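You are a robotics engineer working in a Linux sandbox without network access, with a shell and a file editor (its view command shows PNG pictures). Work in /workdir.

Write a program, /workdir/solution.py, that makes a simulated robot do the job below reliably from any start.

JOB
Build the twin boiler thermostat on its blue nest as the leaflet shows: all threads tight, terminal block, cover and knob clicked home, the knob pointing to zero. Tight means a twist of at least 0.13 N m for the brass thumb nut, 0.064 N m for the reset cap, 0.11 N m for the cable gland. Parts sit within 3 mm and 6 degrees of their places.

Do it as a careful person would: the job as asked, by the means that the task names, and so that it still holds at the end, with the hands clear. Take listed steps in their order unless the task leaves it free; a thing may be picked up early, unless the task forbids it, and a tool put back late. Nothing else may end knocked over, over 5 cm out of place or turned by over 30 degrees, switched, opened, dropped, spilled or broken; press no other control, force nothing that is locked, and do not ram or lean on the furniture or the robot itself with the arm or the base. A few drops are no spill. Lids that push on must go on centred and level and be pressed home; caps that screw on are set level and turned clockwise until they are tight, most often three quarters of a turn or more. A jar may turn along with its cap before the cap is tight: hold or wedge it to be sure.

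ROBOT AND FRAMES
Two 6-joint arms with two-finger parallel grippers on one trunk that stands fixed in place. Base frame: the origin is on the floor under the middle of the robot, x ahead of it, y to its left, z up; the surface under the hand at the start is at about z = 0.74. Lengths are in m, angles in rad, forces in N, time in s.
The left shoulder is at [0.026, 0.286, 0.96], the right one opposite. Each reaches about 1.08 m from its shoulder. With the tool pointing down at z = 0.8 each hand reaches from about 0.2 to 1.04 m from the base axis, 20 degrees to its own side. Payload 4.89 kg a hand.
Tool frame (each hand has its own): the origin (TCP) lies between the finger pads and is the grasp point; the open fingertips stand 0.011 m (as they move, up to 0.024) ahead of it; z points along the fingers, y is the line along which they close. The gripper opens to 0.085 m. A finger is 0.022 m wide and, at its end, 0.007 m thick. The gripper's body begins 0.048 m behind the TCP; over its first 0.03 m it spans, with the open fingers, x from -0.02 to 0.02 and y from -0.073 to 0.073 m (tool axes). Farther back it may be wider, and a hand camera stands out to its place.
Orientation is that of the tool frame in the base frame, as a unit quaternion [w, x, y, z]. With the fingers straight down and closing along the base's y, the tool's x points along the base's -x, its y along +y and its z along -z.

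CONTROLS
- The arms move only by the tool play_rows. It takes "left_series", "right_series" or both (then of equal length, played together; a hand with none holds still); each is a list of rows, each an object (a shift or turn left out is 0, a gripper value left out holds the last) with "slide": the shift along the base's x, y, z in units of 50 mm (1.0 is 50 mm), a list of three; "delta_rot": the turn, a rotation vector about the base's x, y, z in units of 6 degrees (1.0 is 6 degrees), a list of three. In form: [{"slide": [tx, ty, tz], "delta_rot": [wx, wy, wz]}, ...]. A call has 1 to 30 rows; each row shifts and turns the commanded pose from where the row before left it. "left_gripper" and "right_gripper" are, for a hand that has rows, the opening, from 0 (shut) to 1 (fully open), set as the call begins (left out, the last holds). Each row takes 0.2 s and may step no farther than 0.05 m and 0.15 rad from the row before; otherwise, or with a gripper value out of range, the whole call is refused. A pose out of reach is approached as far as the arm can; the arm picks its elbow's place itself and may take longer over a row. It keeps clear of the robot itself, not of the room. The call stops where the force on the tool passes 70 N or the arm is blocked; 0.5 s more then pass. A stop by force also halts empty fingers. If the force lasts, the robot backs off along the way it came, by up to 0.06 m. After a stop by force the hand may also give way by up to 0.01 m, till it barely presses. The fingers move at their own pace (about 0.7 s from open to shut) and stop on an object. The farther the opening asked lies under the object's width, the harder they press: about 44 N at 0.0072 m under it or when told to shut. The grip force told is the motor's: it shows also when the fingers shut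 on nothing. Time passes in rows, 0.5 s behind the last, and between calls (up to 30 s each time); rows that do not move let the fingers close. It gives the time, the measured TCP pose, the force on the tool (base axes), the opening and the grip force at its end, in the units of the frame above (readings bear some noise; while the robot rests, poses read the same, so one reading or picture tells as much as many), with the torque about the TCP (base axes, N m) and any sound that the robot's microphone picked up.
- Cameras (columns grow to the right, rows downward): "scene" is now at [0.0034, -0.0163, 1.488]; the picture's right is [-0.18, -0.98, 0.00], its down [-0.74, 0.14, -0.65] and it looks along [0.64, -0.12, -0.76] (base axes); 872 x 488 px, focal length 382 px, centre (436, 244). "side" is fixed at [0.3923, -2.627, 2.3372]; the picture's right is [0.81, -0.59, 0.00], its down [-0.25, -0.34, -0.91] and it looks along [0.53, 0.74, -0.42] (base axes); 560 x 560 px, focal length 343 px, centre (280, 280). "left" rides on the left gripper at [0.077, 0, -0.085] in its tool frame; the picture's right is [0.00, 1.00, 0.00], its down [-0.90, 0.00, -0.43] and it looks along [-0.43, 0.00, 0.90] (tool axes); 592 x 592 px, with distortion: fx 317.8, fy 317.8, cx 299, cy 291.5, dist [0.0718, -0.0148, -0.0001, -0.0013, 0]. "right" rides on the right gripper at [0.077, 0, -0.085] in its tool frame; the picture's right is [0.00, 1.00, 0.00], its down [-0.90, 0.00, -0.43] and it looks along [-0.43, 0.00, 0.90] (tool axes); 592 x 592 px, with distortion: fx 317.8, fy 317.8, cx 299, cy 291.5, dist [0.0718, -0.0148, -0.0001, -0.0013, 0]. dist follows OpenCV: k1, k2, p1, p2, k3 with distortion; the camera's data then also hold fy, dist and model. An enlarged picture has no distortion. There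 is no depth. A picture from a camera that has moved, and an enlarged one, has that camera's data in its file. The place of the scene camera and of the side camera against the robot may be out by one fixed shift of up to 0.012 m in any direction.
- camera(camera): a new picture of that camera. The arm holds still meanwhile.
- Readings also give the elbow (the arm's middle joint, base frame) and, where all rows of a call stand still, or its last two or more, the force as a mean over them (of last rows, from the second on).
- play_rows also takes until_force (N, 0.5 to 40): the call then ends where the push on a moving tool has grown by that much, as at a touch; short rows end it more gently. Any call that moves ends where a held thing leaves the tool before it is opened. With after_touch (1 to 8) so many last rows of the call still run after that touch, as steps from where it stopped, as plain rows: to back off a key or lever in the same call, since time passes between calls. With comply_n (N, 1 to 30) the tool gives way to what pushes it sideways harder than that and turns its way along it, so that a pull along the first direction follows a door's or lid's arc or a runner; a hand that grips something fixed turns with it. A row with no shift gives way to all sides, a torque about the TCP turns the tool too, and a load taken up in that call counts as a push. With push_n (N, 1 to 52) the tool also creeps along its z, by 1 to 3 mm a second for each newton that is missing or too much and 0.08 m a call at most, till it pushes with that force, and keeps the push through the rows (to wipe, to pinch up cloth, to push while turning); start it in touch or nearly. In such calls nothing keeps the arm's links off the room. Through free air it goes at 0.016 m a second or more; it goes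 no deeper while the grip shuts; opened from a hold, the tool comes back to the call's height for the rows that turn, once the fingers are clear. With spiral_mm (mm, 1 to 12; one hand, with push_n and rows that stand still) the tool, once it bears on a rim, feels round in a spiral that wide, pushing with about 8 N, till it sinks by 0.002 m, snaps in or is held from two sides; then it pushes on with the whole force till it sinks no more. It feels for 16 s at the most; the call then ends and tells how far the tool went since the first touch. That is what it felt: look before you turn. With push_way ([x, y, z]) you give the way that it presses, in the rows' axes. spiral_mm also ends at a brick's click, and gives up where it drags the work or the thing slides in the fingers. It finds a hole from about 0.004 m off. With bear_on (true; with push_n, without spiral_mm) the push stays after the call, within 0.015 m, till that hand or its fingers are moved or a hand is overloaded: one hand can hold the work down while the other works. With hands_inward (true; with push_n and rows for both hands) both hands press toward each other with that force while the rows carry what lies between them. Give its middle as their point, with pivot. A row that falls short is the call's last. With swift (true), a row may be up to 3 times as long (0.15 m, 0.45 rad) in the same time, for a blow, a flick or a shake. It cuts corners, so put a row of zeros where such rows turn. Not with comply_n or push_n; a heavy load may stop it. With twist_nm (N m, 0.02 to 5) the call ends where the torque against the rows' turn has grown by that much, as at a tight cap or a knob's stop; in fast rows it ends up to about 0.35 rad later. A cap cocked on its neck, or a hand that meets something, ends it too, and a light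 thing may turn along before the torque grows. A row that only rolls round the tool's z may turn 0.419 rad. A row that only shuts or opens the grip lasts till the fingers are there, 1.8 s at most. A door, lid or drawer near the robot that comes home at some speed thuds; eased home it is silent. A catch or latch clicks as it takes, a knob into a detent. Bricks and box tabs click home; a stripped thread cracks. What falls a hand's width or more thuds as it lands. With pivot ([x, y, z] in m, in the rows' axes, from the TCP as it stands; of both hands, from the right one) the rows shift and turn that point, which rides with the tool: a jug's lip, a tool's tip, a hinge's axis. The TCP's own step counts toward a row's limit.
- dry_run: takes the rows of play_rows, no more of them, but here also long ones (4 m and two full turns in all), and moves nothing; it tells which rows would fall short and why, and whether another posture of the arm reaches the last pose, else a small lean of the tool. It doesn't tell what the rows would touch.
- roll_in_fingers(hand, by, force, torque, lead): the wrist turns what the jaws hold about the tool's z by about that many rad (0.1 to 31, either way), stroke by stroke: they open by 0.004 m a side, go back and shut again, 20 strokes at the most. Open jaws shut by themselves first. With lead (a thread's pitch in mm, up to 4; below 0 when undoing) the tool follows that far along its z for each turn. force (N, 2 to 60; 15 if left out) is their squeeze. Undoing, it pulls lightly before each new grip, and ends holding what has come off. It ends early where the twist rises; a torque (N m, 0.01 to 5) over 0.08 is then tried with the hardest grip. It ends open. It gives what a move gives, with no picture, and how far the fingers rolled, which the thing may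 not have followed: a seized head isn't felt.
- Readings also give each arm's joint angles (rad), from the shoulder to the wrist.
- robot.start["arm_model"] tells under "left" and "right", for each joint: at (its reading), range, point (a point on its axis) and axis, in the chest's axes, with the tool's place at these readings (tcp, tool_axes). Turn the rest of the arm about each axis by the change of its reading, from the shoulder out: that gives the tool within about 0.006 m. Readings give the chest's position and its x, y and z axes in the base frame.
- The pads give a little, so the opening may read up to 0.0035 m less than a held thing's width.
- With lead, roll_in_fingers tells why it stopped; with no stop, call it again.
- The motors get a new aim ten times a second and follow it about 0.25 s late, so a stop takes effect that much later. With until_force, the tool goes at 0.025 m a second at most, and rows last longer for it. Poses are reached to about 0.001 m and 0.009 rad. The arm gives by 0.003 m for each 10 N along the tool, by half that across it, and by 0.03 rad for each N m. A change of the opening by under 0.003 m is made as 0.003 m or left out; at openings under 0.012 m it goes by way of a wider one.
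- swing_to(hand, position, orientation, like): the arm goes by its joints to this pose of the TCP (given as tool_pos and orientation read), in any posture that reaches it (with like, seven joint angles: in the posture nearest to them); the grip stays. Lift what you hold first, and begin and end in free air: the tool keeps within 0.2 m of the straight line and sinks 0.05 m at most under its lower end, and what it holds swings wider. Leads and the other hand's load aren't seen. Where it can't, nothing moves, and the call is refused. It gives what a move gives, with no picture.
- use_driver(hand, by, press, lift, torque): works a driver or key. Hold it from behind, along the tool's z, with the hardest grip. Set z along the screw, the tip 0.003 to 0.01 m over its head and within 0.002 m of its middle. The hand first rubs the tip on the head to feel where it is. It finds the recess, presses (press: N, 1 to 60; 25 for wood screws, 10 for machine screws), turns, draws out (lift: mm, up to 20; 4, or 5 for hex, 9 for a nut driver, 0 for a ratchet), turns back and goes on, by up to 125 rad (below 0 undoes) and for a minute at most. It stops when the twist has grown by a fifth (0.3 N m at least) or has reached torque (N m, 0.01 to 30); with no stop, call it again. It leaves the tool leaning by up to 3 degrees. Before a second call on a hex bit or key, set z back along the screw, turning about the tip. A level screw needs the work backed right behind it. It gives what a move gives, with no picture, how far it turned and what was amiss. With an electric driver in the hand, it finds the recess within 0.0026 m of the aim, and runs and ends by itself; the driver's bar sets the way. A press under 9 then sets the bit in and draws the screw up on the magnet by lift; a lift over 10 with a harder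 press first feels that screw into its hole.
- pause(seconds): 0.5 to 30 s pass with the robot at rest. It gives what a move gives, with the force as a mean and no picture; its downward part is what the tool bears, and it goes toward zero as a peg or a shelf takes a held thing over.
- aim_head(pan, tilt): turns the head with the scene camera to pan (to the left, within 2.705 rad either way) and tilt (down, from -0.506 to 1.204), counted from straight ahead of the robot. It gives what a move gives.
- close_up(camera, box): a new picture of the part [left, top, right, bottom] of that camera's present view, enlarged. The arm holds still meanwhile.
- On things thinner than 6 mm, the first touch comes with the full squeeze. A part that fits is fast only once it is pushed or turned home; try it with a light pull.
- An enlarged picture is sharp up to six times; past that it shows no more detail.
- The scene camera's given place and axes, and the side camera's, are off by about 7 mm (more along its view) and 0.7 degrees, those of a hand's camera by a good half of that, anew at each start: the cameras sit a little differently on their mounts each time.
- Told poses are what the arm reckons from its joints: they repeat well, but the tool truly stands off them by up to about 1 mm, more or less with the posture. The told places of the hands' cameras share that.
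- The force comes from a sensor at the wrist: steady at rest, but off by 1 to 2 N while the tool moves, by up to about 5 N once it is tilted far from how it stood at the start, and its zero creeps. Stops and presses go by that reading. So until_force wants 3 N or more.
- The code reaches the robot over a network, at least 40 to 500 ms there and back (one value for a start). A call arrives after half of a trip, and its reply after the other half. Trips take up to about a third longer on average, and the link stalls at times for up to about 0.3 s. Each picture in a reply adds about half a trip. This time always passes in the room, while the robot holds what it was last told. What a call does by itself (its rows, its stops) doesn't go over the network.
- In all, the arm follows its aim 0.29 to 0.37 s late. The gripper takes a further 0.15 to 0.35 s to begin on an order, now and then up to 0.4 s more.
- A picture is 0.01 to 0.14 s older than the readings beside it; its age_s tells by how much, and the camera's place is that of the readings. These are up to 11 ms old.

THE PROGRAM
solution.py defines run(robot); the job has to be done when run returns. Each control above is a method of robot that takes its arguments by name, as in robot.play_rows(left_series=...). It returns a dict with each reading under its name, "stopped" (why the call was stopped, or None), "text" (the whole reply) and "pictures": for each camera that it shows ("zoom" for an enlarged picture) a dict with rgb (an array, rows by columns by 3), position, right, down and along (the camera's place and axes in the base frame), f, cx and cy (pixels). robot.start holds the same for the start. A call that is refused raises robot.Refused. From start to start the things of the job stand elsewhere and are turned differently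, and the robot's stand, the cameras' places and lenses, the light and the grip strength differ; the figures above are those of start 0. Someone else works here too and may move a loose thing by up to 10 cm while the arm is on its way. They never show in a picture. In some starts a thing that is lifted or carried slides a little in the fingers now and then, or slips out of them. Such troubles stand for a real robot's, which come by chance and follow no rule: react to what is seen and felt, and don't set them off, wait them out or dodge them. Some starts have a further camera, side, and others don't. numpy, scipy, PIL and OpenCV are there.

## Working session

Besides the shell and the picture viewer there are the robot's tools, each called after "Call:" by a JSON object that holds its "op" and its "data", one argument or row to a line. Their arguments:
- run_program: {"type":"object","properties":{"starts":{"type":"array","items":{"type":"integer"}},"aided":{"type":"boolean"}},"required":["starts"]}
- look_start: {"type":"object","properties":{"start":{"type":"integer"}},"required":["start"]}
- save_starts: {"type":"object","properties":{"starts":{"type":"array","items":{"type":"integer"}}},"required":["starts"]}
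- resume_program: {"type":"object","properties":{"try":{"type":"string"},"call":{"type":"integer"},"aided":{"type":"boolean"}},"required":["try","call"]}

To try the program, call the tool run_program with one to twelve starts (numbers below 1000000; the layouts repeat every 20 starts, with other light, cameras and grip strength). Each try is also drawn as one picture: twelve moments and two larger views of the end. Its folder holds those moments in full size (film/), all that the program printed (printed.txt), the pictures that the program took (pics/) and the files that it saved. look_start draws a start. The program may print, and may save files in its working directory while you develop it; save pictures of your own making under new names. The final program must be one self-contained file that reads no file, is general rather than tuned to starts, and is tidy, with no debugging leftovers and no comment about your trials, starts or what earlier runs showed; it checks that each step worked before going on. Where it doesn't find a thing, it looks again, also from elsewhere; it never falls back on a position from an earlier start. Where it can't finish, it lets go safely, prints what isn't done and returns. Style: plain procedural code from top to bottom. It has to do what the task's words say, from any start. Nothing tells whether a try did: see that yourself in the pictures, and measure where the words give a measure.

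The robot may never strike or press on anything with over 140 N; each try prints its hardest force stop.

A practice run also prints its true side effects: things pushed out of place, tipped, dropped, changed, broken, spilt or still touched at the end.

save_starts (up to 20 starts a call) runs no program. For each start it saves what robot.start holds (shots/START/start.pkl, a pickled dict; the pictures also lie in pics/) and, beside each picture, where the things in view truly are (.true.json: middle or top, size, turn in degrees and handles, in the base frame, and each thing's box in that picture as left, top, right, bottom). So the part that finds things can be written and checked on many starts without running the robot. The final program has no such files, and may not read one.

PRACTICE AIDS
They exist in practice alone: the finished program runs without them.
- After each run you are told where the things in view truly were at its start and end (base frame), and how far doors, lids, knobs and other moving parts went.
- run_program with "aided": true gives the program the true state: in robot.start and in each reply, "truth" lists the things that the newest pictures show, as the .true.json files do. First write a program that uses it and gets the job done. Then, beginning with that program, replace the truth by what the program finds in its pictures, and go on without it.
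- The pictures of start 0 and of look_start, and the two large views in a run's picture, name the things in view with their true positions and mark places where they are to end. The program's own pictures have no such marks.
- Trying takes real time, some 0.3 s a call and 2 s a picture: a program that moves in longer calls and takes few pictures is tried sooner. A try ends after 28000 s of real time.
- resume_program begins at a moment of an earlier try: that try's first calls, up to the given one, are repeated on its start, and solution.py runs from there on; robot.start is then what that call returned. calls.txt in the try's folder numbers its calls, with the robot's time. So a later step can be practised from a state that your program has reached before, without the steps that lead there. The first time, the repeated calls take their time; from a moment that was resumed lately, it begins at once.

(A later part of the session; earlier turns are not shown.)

```bash
cd /workdir && ls -la . src dev && wc -l src/*.py
```

```text
.:
total 48
drwxr-xr-x 10 agent agent 4096 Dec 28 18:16 .
drwxr-xr-x 22 root  root  4096 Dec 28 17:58 ..
drwxr-xr-x  3 agent agent 4096 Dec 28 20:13 dev
drwxr-xr-x  6 agent agent 4096 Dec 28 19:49 keep
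drwxr-xr-x  2 agent agent 4096 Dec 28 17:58 pics
drwxr-xr-x 18 agent agent 4096 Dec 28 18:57 runs
drwxr-xr-x 22 agent agent 4096 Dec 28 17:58 shots
-rw-r--r--  1 agent agent 2925 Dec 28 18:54 solution.py
drwxr-xr-x  2 agent agent 4096 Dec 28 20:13 src
drwxr-xr-x  3 agent agent 4096 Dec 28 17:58 start0
drwxr-xr-x  2 agent agent 4096 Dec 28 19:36 view

dev:
total 96
drwxr-xr-x  3 agent agent 4096 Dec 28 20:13 .
drwxr-xr-x 10 agent agent 4096 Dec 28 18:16 ..
drwxr-xr-x  2 agent agent 4096 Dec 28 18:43 __pycache__
-rw-r--r--  1 agent agent 2251 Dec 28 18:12 ba.py
-rw-r--r--  1 agent agent  468 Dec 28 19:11 cal.py
-rw-r--r--  1 agent agent  478 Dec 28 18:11 data.py
-rw-r--r--  1 agent agent 1836 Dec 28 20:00 detect.py
-rw-r--r--  1 agent agent 2482 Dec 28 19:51 env.py
-rw-r--r--  1 agent agent 4636 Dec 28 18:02 lib0.py
-rw-r--r--  1 agent agent 1224 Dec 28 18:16 m1.py
-rw-r--r--  1 agent agent 1519 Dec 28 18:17 m2.py
-rw-r--r--  1 agent agent 7721 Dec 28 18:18 m3.py
-rw-r--r--  1 agent agent  740 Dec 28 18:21 m4.py
-rw-r--r--  1 agent agent 2130 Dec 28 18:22 m5.py
-rw-r--r--  1 agent agent 1772 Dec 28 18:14 ortho.py
-rw-r--r--  1 agent agent 5540 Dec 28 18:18 pfit.py
-rw-r--r--  1 agent agent 3856 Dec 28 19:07 pfit2.py
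-rw-r--r--  1 agent agent 1973 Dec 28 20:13 plan_test.py
-rw-r--r--  1 agent agent 1019 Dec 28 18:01 sheet.py
-rw-r--r--  1 agent agent 1084 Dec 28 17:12 topview.py
-rw-r--r--  1 agent agent 1503 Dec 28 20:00 why.py

src:
total 100
drwxr-xr-x  2 agent agent  4096 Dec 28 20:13 .
drwxr-xr-x 10 agent agent  4096 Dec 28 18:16 ..
-rw-r--r--  1 agent agent  9124 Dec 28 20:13 10_geometry.py
-rw-r--r--  1 agent agent  6116 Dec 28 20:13 20_models.py
-rw-r--r--  1 agent agent  5129 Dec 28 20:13 25_kinds.py
-rw-r--r--  1 agent agent  7747 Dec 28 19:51 30_edges.py
-rw-r--r--  1 agent agent 13808 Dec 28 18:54 40_arm.py
-rw-r--r--  1 agent agent 18102 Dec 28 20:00 50_find.py
-rw-r--r--  1 agent agent  3887 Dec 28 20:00 55_bench.py
-rw-r--r--  1 agent agent 13037 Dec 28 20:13 60_plan.py
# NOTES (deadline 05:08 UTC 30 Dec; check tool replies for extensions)
Leaflet steps: 1 nest, 2 chassis, 3 2x bulb sensor, 4 2x deck, 5 2x push pin, 6 2x blade, 7 2x spring, 8 terminal block, 9 bridge,
10 2x thumb nut, 11 cover, 12 gland+reset cap+bezel, 13 knob.
Cream holders (bolted, empty, fixed relative to nest): sensor rack, chassis rest, bridge rest, pin holder, spring holder, gland holder.
Parts scattered; cover on its side, sensors lie (tilt 77), gland lies; chassis/bridge often tilted on things; parts may be under rack / between towers. Layout 12: bench turned ~40 deg.
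shots/N: start pickles+truth (truth list capped at 16 things in view; 1 mm / 1 deg rounding). dev/topview.py -> view/top*.jpg
Machine: 2 cores, 3 GB, no compiler, no torch.
## Leaflet orientation (seen from robot, nest label at front): narrow tower left(+y), wide tower right. Chassis terminal end over wide tower, deck pins at back row.
Decks: brass contacts to front, green post at right (both). Terminal: side holes face right/outward. Bridge: brass spindle left, red pin right.
Cover: label front, bezel boss left, reset middle, gland right. Knob pointer -> left (to the '0').
Program runs on this machine (cwd runs/NNN_startS), may import /workdir/dev while developing. close_up ~1 s real. dev/sheet.py RUN cols size ids -> view/s.jpg
  216 src/10_geometry.py
   82 src/20_models.py
   74 src/25_kinds.py
  152 src/30_edges.py
  279 src/40_arm.py
  303 src/50_find.py
   82 src/55_bench.py
  233 src/60_plan.py
 1421 total
```

```bash
cd /workdir && cat src/10_geometry.py src/20_models.py src/25_kinds.py
```

```text
import cv2
import numpy as np
from functools import lru_cache
from itertools import product
from scipy.spatial import cKDTree
from scipy.spatial.transform import Rotation
from types import SimpleNamespace

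# ---------------------------------------------------------------- rigid motions

MM = 0.001
UP = np.array([0.0, 0.0, 1.0])


def unit(v):
    v = np.asarray(v, float)
    return v / np.maximum(np.linalg.norm(v, axis=-1, keepdims=True), 1e-12)


def turn(rotvec):
    return cv2.Rodrigues(np.asarray(rotvec, float))[0]


def rotvec(rot):
    return Rotation.from_matrix(rot).as_rotvec()


def frame(rot=None, pos=(0, 0, 0)):
    pose = np.eye(4)
    if rot is not None:
        pose[:3, :3] = rot
    pose[:3, 3] = pos
    return pose


def at(x=0.0, y=0.0, z=0.0, yaw=0.0):
    """A pose from millimetres and a turn about z."""
    return frame(turn([0, 0, yaw]), (x * MM, y * MM, z * MM))


def inverse(pose):
    return frame(pose[:3, :3].T, -pose[:3, :3].T @ pose[:3, 3])


def apply(pose, points):
    return np.asarray(points) @ pose[:3, :3].T + pose[:3, 3]


def shifted(pose, shift):
    return frame(pose[:3, :3], pose[:3, 3] + shift)


def twist(x):
    return frame(turn(x[3:6]), x[:3])


def angle(a, b):
    return float(np.arccos(np.clip(unit(a) @ unit(b), -1, 1)))


def aligning(a, b):
    """The least rotation that takes direction a to direction b."""
    axis = np.cross(a, b)
    if np.linalg.norm(axis) < 1e-9:
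        axis = np.cross(a, [0.6, 0.8, 0.0]) if abs(unit(a)[2]) > 0.5 else np.cross(a, UP)
    return turn(unit(axis) * angle(a, b))


# ---------------------------------------------------------------- shapes
# A shape is a union of stacks; a stack is a pile of convex polygons (given in mm).


def stack(rings, colour, solid=True):
    return SimpleNamespace(rings=np.array(rings, float) * MM, colour=colour, solid=solid)


def box(x0, x1, y0, y1, z0, z1, colour, bevel=0.0):
    def ring(z, inset):
        a, b, c, d = x0 + inset, x1 - inset, y0 + inset, y1 - inset
        if not bevel:
            return [(a, c, z), (b, c, z), (b, d, z), (a, d, z)]
        e = bevel - 0.6 * inset
        return [(a, c + e, z), (a + e, c, z), (b - e, c, z), (b, c + e, z),
                (b, d - e, z), (b - e, d, z), (a + e, d, z), (a, d - e, z)]
    levels = [(z0, bevel), (z0 + bevel, 0), (z1 - bevel, 0), (z1, bevel)] if bevel else [(z0, 0), (z1, 0)]
    return stack([ring(*level) for level in levels], colour)


def lathe(x, y, profile, colour, sides=None, solid=True):
    """A turned body from (radius, height) pairs; with sides, a prism with its corners at that radius."""
    n = sides or (12 if max(r for r, _ in profile) < 4.9 else 24)
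    grow = 1.0 if sides else 1.0 + (np.pi / n) ** 2 / 4
    steps = np.arange(n) * 2 * np.pi / n
    return stack([[(x + grow * r * np.cos(a), y + grow * r * np.sin(a), z) for a in steps] for r, z in profile],
                 colour, solid)


def rod(x, y, radius, z0, z1, colour, sides=None):
    return lathe(x, y, [(radius, z0), (radius, z1)], colour, sides)


def bore(x, y, radius, z0, z1):
    return lathe(x, y, [(radius, z0), (radius, z1)], None, solid=False)


def stack_normals(rings):
    following = np.roll(rings, -1, axis=1)
    return unit(np.cross(following[1:] - rings[:-1], rings[1:] - following[:-1]))


def stack_edges(part):
    """Ends of each edge and the normals of the two faces that meet in it."""
    rings, sides = part.rings, stack_normals(part.rings) * (1 if part.solid else -1)
    cap = np.tile(UP, (1, rings.shape[1], 1))
    faces = np.concatenate([-cap, sides, cap])
    edges = np.stack([rings, np.roll(rings, -1, axis=1), faces[:-1], faces[1:]], axis=2).reshape(-1, 4, 3)
    if not part.solid:
        return edges
    ribs = np.stack([rings[:-1], rings[1:], np.roll(sides, 1, axis=1), sides], axis=2).reshape(-1, 4, 3)
    return np.concatenate([edges, ribs])


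def stack_slabs(part):
    """The stack's convex layers as (bounding planes, corners, colour)."""
    slabs = []
    for low, high, normals in zip(part.rings, part.rings[1:], stack_normals(part.rings)):
        if high[0, 2] - low[0, 2] > 0.05 * MM:
            planes = np.tile([0.0, 0.0, 1.0, -high[0, 2]], (26, 1))
            planes[1] = [0.0, 0.0, -1.0, low[0, 2]]
            planes[2:2 + len(low)] = np.column_stack([normals, -np.sum(normals * low, axis=1)])
            slabs.append((planes, np.concatenate([low, high]), part.colour))
    return slabs


def stack_skin(part, step, rng):
    """Points strewn evenly over the stack's surface, with their normals."""
    rings = np.concatenate([np.broadcast_to(part.rings[:1].mean(axis=1), part.rings[:1].shape), part.rings,
                            np.broadcast_to(part.rings[-1:].mean(axis=1), part.rings[:1].shape)])
    following = np.roll(rings, -1, axis=1)
    corners = np.concatenate([np.stack([rings[:-1], following[:-1], following[1:]], axis=2),
                              np.stack([rings[:-1], following[1:], rings[1:]], axis=2)]).reshape(-1, 3, 3)
    normals = np.cross(corners[:, 1] - corners[:, 0], corners[:, 2] - corners[:, 0])
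    area = np.cumsum(np.linalg.norm(normals, axis=1) / 2)
    count = int(area[-1] / step ** 2) + 1
    chosen = np.searchsorted(area, (np.arange(count) + 0.5) * area[-1] / count)
    return np.einsum('nk,nkj->nj', rng.dirichlet([1, 1, 1], count), corners[chosen]), unit(normals[chosen])


def shape(step, *parts):
    """Edge samples, surface samples and convex layers of a model, sampled every step millimetres."""
    step *= MM
    edges = np.concatenate([stack_edges(part) for part in parts])
    length = np.linalg.norm(edges[:, 1] - edges[:, 0], axis=1)
    count = np.ceil(length / step + 1e-6).astype(int)
    index = np.repeat(np.arange(len(edges)), count)
    share = np.concatenate([(np.arange(n) + 0.5) / n for n in count])[:, None]
    planes, slabs, paints = zip(*[slab for part in parts if part.solid for slab in stack_slabs(part)])
    corners = np.concatenate(slabs)
    model = SimpleNamespace(
        step=step, index=index, share=share, low=corners.min(axis=0), high=corners.max(axis=0),
        points=edges[index, 0] * (1 - share) + edges[index, 1] * share,
        tangents=unit(edges[index, 1] - edges[index, 0]), faces=edges[index, 2:], weights=(length / count / step)[index],
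        sharp=np.sum(edges[index, 2] * edges[index, 3], axis=1) < 0.6,
        planes=np.array(planes), slabs=slabs, paints=paints, corners=corners, templates={},
        centres=np.array([c.mean(axis=0) for c in slabs]),
        radii=np.array([np.linalg.norm(c - c.mean(axis=0), axis=1).max() for c in slabs]))
    model.middle = (model.low + model.high) / 2
    model.radius = np.linalg.norm(corners - model.middle, axis=1).max()
    rng = np.random.default_rng(0)
    skins = [(*stack_skin(part, step, rng), part.colour) for part in parts if part.solid]
    skin, normals = np.concatenate([s[0] for s in skins]), np.concatenate([s[1] for s in skins])
    colours = np.concatenate([[s[2]] * len(s[0]) for s in skins])
    keep = clearance(model, skin + 0.2 * MM * normals, MM) > 0
    for part in parts:
        if not part.solid:
            low, high = part.rings[0].mean(axis=0), part.rings[-1].mean(axis=0)
            wide = np.linalg.norm(part.rings[0, 0] - low)
            keep &= (np.linalg.norm(skin[:, :2] - low[:2], axis=1) > wide) | (skin[:, 2] < low[2] - 0.1 * MM) \
                | (skin[:, 2] > high[2] + 0.1 * MM)
    model.skin, model.normals, model.colours = skin[keep], normals[keep], colours[keep]
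    model.cloud = np.concatenate([model.skin, model.points[model.sharp]])
    return model


def squared_distances(a, b):
    return np.sum(a * a, axis=1)[:, None] - 2 * a @ b.T + np.sum(b * b, axis=1)


def clearance(model, points, limit):
    """Distance of each point from the model, negative inside, at most limit."""
    result = np.full(len(points), limit, float)
    near = np.flatnonzero(np.all((points > model.low - limit) & (points < model.high + limit), axis=1))
    i, s = np.nonzero(squared_distances(points[near], model.centres) < (model.radii + limit) ** 2)
    planes = model.planes[s]
    depth = np.einsum('nkj,nj->nk', planes[..., :3], points[near[i]]) + planes[..., 3]
    np.minimum.at(result, near[i], depth.max(axis=1))
    return result


def hidden(model, points, eye, shrink=0.3 * MM):
    """Which points the model hides from the eye; all in the model's frame."""
    way = points - eye
    far = np.linalg.norm(way, axis=1)
    way /= far[:, None]
    centres = model.centres - eye
    along = way @ centres.T
    i, s = np.nonzero((np.sum(centres ** 2, axis=1) - along ** 2 < model.radii ** 2)
                      & (along - model.radii < far[:, None]))
    outside = (model.planes[..., :3] @ eye + model.planes[..., 3] + shrink)[s]
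    slope = np.einsum('nkj,nj->nk', model.planes[s, :, :3], way[i]) + 1e-12
    crossing = -outside / slope
    enter = np.where(slope < 0, crossing, 0).max(axis=1)
    leave = np.where(slope > 0, crossing, far[i, None]).min(axis=1)
    result = np.zeros(len(points), bool)
    result[i[enter < np.minimum(leave, far[i])]] = True
    return result


# ---------------------------------------------------------------- fixtures and parts, in millimetres


def peg(x, y, radius, z0, z1, colour):
    return lathe(x, y, [(radius, z0), (radius, z1 - radius), (radius / 2, z1)], colour)


def bolts(z, *places):
    return [part for x, y in places for part in (rod(x, y, 5, z, z + 0.8, 'steel'), rod(x, y, 3.9, z + 0.8, z + 3.6, 'steel'))]


def wedge(depth, height):
    return stack([[(-212, y, z), (212, y, z), (212, depth - y, z), (-212, depth - y, z)]
                  for y, z in ((0, 0), (0.53 * height, height))], 'paper')


def rest_block(inner, outer):
    return shape(2, box(-inner, inner, -7, 7, 0, 2.5, 'cream'), *bolts(2.5, (8 - inner, 0), (inner - 8, 0)),
                 *[box(a, b, -18, 18, 0, 10, 'cream', 0.8) for a, b in ((-outer, -inner), (inner, outer))])


NEST = shape(2.5, box(-108.1, 108.1, -38.5, 38.5, 0, 8.2, 'blue', 0.8), box(-85.9, -62.1, -25.8, 25.8, 7, 72, 'blue', 0.8),
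             box(38.1, 81.8, -25.8, 25.8, 7, 72, 'blue', 0.8), peg(-76, 17, 2.45, 72, 81, 'steel'),
             peg(50, -18, 2.45, 72, 81, 'steel'), *bolts(8, (-100, -28), (-100, 28), (100, -28), (100, 28)))
RACK = shape(2.5, box(-70, 70, -20.1, 20.1, 60.3, 72, 'cream'), bore(-35, 0, 4.8, 60.3, 72), bore(35, 0, 4.8, 60.3, 72),
             box(-70, -62, -20.1, 20.1, 0, 60.3, 'cream'), box(62, 70, -20.1, 20.1, 0, 60.3, 'cream'),
             box(-84, -70, -9, 9, 0, 2.6, 'steel'), box(70, 84, -9, 9, 0, 2.6, 'steel'), *bolts(2.6, (-78, 0), (78, 0)))
PIN_CUPS = shape(2, box(-18.2, 18.2, -50.2, 50.2, 0, 2.5, 'cream'), *[rod(0, y, 8.85, 2.5, 25, 'cream') for y in (-25, 25)],
                 *[bore(0, y, 2.85, 10, 25) for y in (-25, 25)], *bolts(2.5, (0, -43), (0, 43)))
GLAND_RING = shape(1.5, box(-13.2, 13.2, -26.2, 26.2, 0, 2.3, 'cream'), rod(0, 0, 10.8, 2.3, 10.7, 'cream'),
                   bore(0, 0, 6.1, 2.3, 10.7), *bolts(2.3, (0, -19), (0, 19)))
SPRING_PEGS = shape(2, box(-50.2, 50.2, -14.2, 14.2, 0, 2.8, 'cream'), *[peg(x, 0, 1.8, 2.8, 9.5, 'steel') for x in (-25, 25)],
                    *bolts(2.8, (-42, 0), (42, 0)))
LEAFLET = shape(6, wedge(280, 262))
LEAFLET_FOOT = shape(4, wedge(40, 25), box(-240, 240, -25, 30, -1, 0, 'bench'))
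BACK_PANEL = shape(12, box(-640, 640, 485, 500, 0, 700, 'cream'))
BENCH_FRONT = -0.21
WHOLE_BENCH = np.array([-0.62, BENCH_FRONT]), np.array([0.62, 0.4])
FIXTURES = {'nest': (NEST, at()), 'rack': (RACK, at(-235, 80)), 'pin cups': (PIN_CUPS, at(-385, -50)),
            'gland ring': (GLAND_RING, at(325, -125)), 'spring pegs': (SPRING_PEGS, at(215, -30)),
            'bridge rest': (rest_block(36, 44), at(10, -125)), 'chassis rest': (rest_block(56, 64), at(-240, -125))}

SWITCHES, POSTS = (-36, 12), (-72, 48)
CHASSIS = shape(
    2, box(-88, 88, -29, 29, 0, 4, 'steel'), bore(-76, 17, 2.7, 0, 4), bore(50, -18, 2.7, 0, 4),
    *[part for x in SWITCHES for part in (rod(x, 0, 9.4, 4, 7, 'steel'), bore(x, 0, 6.2, 6.8, 7))],
    *[rod(x + dx, y, 3.1, 4, 19.5, 'steel') for x in SWITCHES for dx in (-16, 16) for y in (-18, 18)],
    *[peg(x + dx, 18, 1.9, 19.5, 33.8, 'steel') for x in SWITCHES for dx in (-16, 16)],
    *[part for x in POSTS for part in (rod(x, 0, 3.85, 4, 54.2, 'steel'), peg(x, 0, 2.5, 54.2, 66, 'brass'))],
    *[box(x - 0.8, x + 0.8, -15, 15, 4, 5, 'steel') for x in (62, 81)])
SENSOR = shape(1.5, lathe(0, 0, [(1.3, 0), (2.6, 4), (2.6, 39.3), (1, 42), (1, 58.7)], 'copper'),
               lathe(0, 0, [(2.45, 58.7), (3.8, 60.8), (3.8, 66.5)], 'brass'),
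               rod(0, 0, 18, 66.5, 73.7, 'steel'), rod(0, 0, 3.7, 73.7, 76, 'steel'))
DECK = shape(1.5, box(-22, 22, -24, 24, 0, 10, 'cream'), bore(0, 0, 2.9, 0, 10),
             *[part for s in (-1, 1) for part in (bore(16 * s, 18, 2.3, 0, 10), rod(16 * s, 0, 3.5, 10, 18.2, 'cream'),
                                                  box(11 * s - 3, 11 * s + 3, -22, -11, 10, 10.8, 'brass'),
                                                  rod(11 * s, -16.5, 2.5, 10.8, 11.4, 'dark'))],
             peg(-16, 0, 1.93, 18.2, 26, 'steel'), peg(16, 0, 1.93, 18.2, 31, 'green'))
PIN = shape(0.8, lathe(0, 0, [(1.2, 0), (2.45, 1.9), (2.45, 13.1)], 'red'), rod(0, 0, 5.8, 13.1, 20.8, 'red'))
BLADE = shape(1, box(-22, 22, -8.5, 8.5, 0, 1.3, 'copper'), box(-22, 22, -8.5, -7.1, 1.3, 8.2, 'copper'),
              box(-22, 22, 7.1, 8.5, 1.3, 8.2, 'copper'), rod(0, 0, 2.7, 1.3, 2.6, 'steel'),
              bore(-16, 0, 2.8, 0, 1.3), bore(16, 0, 2.8, 0, 1.3))
SPRING = shape(0.8, rod(0, 0, 4.8, 0, 13.3, 'green'), bore(0, 0, 3.65, 0, 13.3))
TERMINAL = shape(1.2, box(-8, 8, -20, 20, 0, 15.6, 'blue', 1), *[rod(0, y, 3.3, 15.6, 16.2, 'dark') for y in (-15, -5, 5, 15)])
BRIDGE = shape(1.5, box(-70, 70, -15.6, 15.6, 0, 2.2, 'steel'), bore(-60, 0, 2.95, 0, 2.2), bore(60, 0, 2.95, 0, 2.2),
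               box(-40, 40, -15.6, -13.6, 2.2, 8.3, 'steel'), box(-40, 40, 13.6, 15.6, 2.2, 8.3, 'steel'),
               rod(-24, 0, 5.85, 2.2, 7.8, 'brass', 6), peg(-24, 0, 2.9, 7.8, 37, 'brass'),
               rod(24, 0, 5.85, 2.2, 7.8, 'steel', 6), peg(24, 0, 2.85, 7.8, 30, 'red'))
NUT = shape(1, lathe(0, 0, [(8.8, 0), (9.85, 1.5), (9.85, 10.2)], 'brass'), bore(0, 0, 2.8, 0, 10.2))
COVER = shape(2.5, box(-88, 88, -29, 29, 69, 71.2, 'grey'), box(-88, 88, -29, -27, 0, 69, 'grey'), box(-88, 88, 27, 29, 0, 69, 'grey'),
              box(-88, -86, -27, 27, 0, 69, 'grey'), box(86, 88, -27, 27, 0, 69, 'grey'),
              rod(-36, 0, 15, 71.2, 73.6, 'grey'), bore(-36, 0, 4.3, 69, 73.6), rod(12, 0, 6.4, 71.2, 77, 'grey'),
              bore(12, 0, 4, 69, 77), bore(65, 0, 5.9, 69, 71.2))
GLAND = shape(1, lathe(0, 0, [(4.4, 0), (5.4, 1.5), (5.4, 6)], 'white'), rod(0, 0, 12.6, 6, 11, 'white', 6),
              rod(0, 0, 8.9, 11, 14, 'white'), lathe(0, 0, [(11.4, 14), (11.4, 24.3), (8.5, 29.1)], 'white'),
              bore(0, 0, 4.4, 24.3, 29.1))
CAP = shape(1, rod(0, 0, 10.4, 0, 15.4, 'red'))
BEZEL = shape(1.2, rod(0, 0, 22, 0, 7.2, 'steel'), bore(0, 0, 15.5, 0, 7.2))
KNOB = shape(1.2, rod(0, 0, 14.15, 0, 20.9, 'dark'), box(1.9, 15, -1.3, 1.3, 20.7, 21.4, 'white'),
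             box(13.5, 15, -1.3, 1.3, 1, 20.7, 'white'))


# ---------------------------------------------------------------- what is known about each kind of part


def tilted(degrees):
    """The direction, in a round part's frame, that points up when it leans by so much."""
    return np.sin(np.radians(degrees)), 0, np.cos(np.radians(degrees))


def pinch(width, x0, x1, z0, z1, aims=(0,), place=np.eye(4)):
    """Two faces that the pads can press on, across the y of place; aims are places along its x."""
    x, z = np.meshgrid(np.linspace(x0, x1, int((x1 - x0) / 2) + 1), np.linspace(z0, z1, int(z1 - z0) + 2))
    return SimpleNamespace(width=width, patch=np.column_stack([x.ravel(), 0 * x.ravel(), z.ravel()]), aims=aims, place=place)


def kind_of(name, model, turns, mark, pinches, rests=((0, 0, 1),), lean=0.0, flips=(), stands=((0, 0, 1),), holders=()):
    """turns: in how many ways it is the same about its z. mark: colour, size and places of what gives it away in a picture.
    rests, lean: how it is likely to lie. flips: turns that look much alike. stands, holders: where it can be put down."""
    colour, size, *points = mark
    return SimpleNamespace(name=name, model=model, round=turns == ROUND, mark=(colour, size * MM, np.array(points) * MM),
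                           turns=np.array([at(yaw=2 * np.pi * i / turns) for i in range(turns)]), pinches=pinches, grasps=None,
                           rests=unit(rests), lean=lean, flips=np.radians([(0, 0, 0), *flips]), stands=stands, holders=holders)


DEBUG = False
ROUND, END_FOR_END = 24, [(0, 0, 180)]
ACROSS, UPRIGHT_OR_SIDE = at(yaw=np.pi / 2), [(0, 0, 1), (1, 0, 0)]
OVER_THE_RIM = [frame(turn([side * np.pi / 2, 0, 0]), (0, 0, 35.6 * MM)) for side in (-1, 1)]
KINDS = {kind.name: kind for kind in (
    kind_of('terminal', TERMINAL, 2, ('blue', 14, (0, 0, 8)), [pinch(40, -7, 7, 1, 14.6), pinch(16, -19, 19, 1, 14.6, place=ACROSS)],
            stands=UPRIGHT_OR_SIDE),
    kind_of('cap', CAP, ROUND, ('red', 16, (0, 0, 8)), [pinch(20.8, 0, 0, 0, 15)], stands=UPRIGHT_OR_SIDE),
    kind_of('blade', BLADE, 2, ('copper', 14, (0, 0, 3)), [pinch(17, -22, 22, 0, 8.2, (0, -12, 12)), pinch(44, -8, 8, 0, 8.2, place=ACROSS)],
            stands=[(0, 0, 1), (0, 1, 0)]),
    kind_of('pin', PIN, ROUND, ('red', 9, (0, 0, 16)), [pinch(11.6, 0, 0, 13.1, 20.8)], stands=[tilted(76)],
            holders=[('pin cups', at(0, y, 11.9)) for y in (-25, 25)]),
    kind_of('spring', SPRING, ROUND, ('green', 8, (0, 0, 7)), [pinch(9.6, 0, 0, 0, 13.3)],
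            holders=[('spring pegs', at(x, 0, 2.8)) for x in (-25, 25)]),
    kind_of('nut', NUT, ROUND, ('brass', 14, (0, 0, 5)), [pinch(19.7, 0, 0, 1.5, 10.2)], stands=UPRIGHT_OR_SIDE),
    kind_of('chassis', CHASSIS, 1, ('brass', 5, (48, 0, 60)), [pinch(42.2, -20, -4, 4, 19.5, [-12])], lean=0.3, flips=END_FOR_END),
    kind_of('bridge', BRIDGE, 1, ('red', 6, (24, 0, 19)), [pinch(31.2, -40, 40, 0, 8.3, (0, -15, 15, -30, 30))], lean=0.6,
            flips=END_FOR_END),
    kind_of('cover', COVER, 1, ('grey', 45, (-40, 0, 36), (0, 0, 36), (40, 0, 36)),
            [pinch(58, -88, 88, 0, 71, (0, -30, 30, -55, 55)), *[pinch(71.2, -88, 88, 16, 29, (0, -30, 30), place) for place in OVER_THE_RIM]],
            rests=[(0, 1, 0), (0, -1, 0), (0, 0, 1)], flips=[(0, 0, 180), (180, 0, 0), (0, 180, 0)],
            stands=[(0, 0, 1), (1, 0, 0), (-1, 0, 0), (0, 1, 0), (0, -1, 0)]),
    kind_of('deck', DECK, 1, ('cream', 25, (0, 0, 7)), [pinch(48, -22, 22, 0, 10, (0, -10, 10)), pinch(44, -24, 24, 0, 10, (0, -10, 10), ACROSS)],
            lean=0.4, flips=END_FOR_END),
    kind_of('sensor', SENSOR, ROUND, ('copper', 5, (0, 0, 10), (0, 0, 21), (0, 0, 32)), [pinch(36, 0, 0, 66.5, 73.7)],
            rests=[tilted(77)], lean=1.5, stands=[tilted(76.5)], holders=[('rack', at(x, 0, 5.5)) for x in (-35, 35)]),
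    kind_of('gland', GLAND, ROUND, ('white', 18, (0, 0, 17)), [pinch(22.8, 0, 0, 14, 24.3)], rests=[tilted(91)], lean=0.7,
            flips=[(0, 0, 20), (0, 0, 40)], stands=[tilted(91)], holders=[('gland ring', at(0, 0, 4.7))]),
    kind_of('knob', KNOB, 1, ('dark', 22, (0, 0, 10)), [pinch(28.3, 0, 0, 0, 20.5, place=at(yaw=yaw)) for yaw in (0, -0.6, 0.6)],
            stands=[(0, 0, 1), (1, 0, 0), (-1, 0, 0)]),
    kind_of('bezel', BEZEL, ROUND, (None, 10, (0, 0, 4)), [pinch(44, 0, 0, 0, 7.2)]))}

# The leaflet's steps: the kind of part and its seat in the frame of the chassis, which lies on the nest's towers.
ON_NEST = at(0, 0, 72)
STEPS = [('chassis', at()),
         *[('sensor', at(x, 0, -59.5)) for x in SWITCHES],
         *[('deck', at(x, 0, 19.5)) for x in SWITCHES],
         *[('pin', at(x, 0, 16.5)) for x in SWITCHES],
         *[('blade', at(x, 0, 37.7)) for x in SWITCHES],
         *[('spring', at(x + 16, 0, 39)) for x in SWITCHES],
         ('terminal', at(71.5, 0, 4)),
         ('bridge', at(-12, 0, 54.2)),
         *[('nut', at(x, 0, 56.4)) for x in POSTS],
         ('cover', at(0, 0, 4)),
         ('gland', at(65, 0, 69.2)),
         ('cap', at(12, 0, 75.2)),
         ('bezel', at(-36, 0, 75.2)),
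         ('knob', at(-36, 0, 77.6, np.pi))]
COUNTS = {'deck': 2, 'sensor': 2, 'blade': 2, 'pin': 2, 'spring': 2, 'nut': 2}
```

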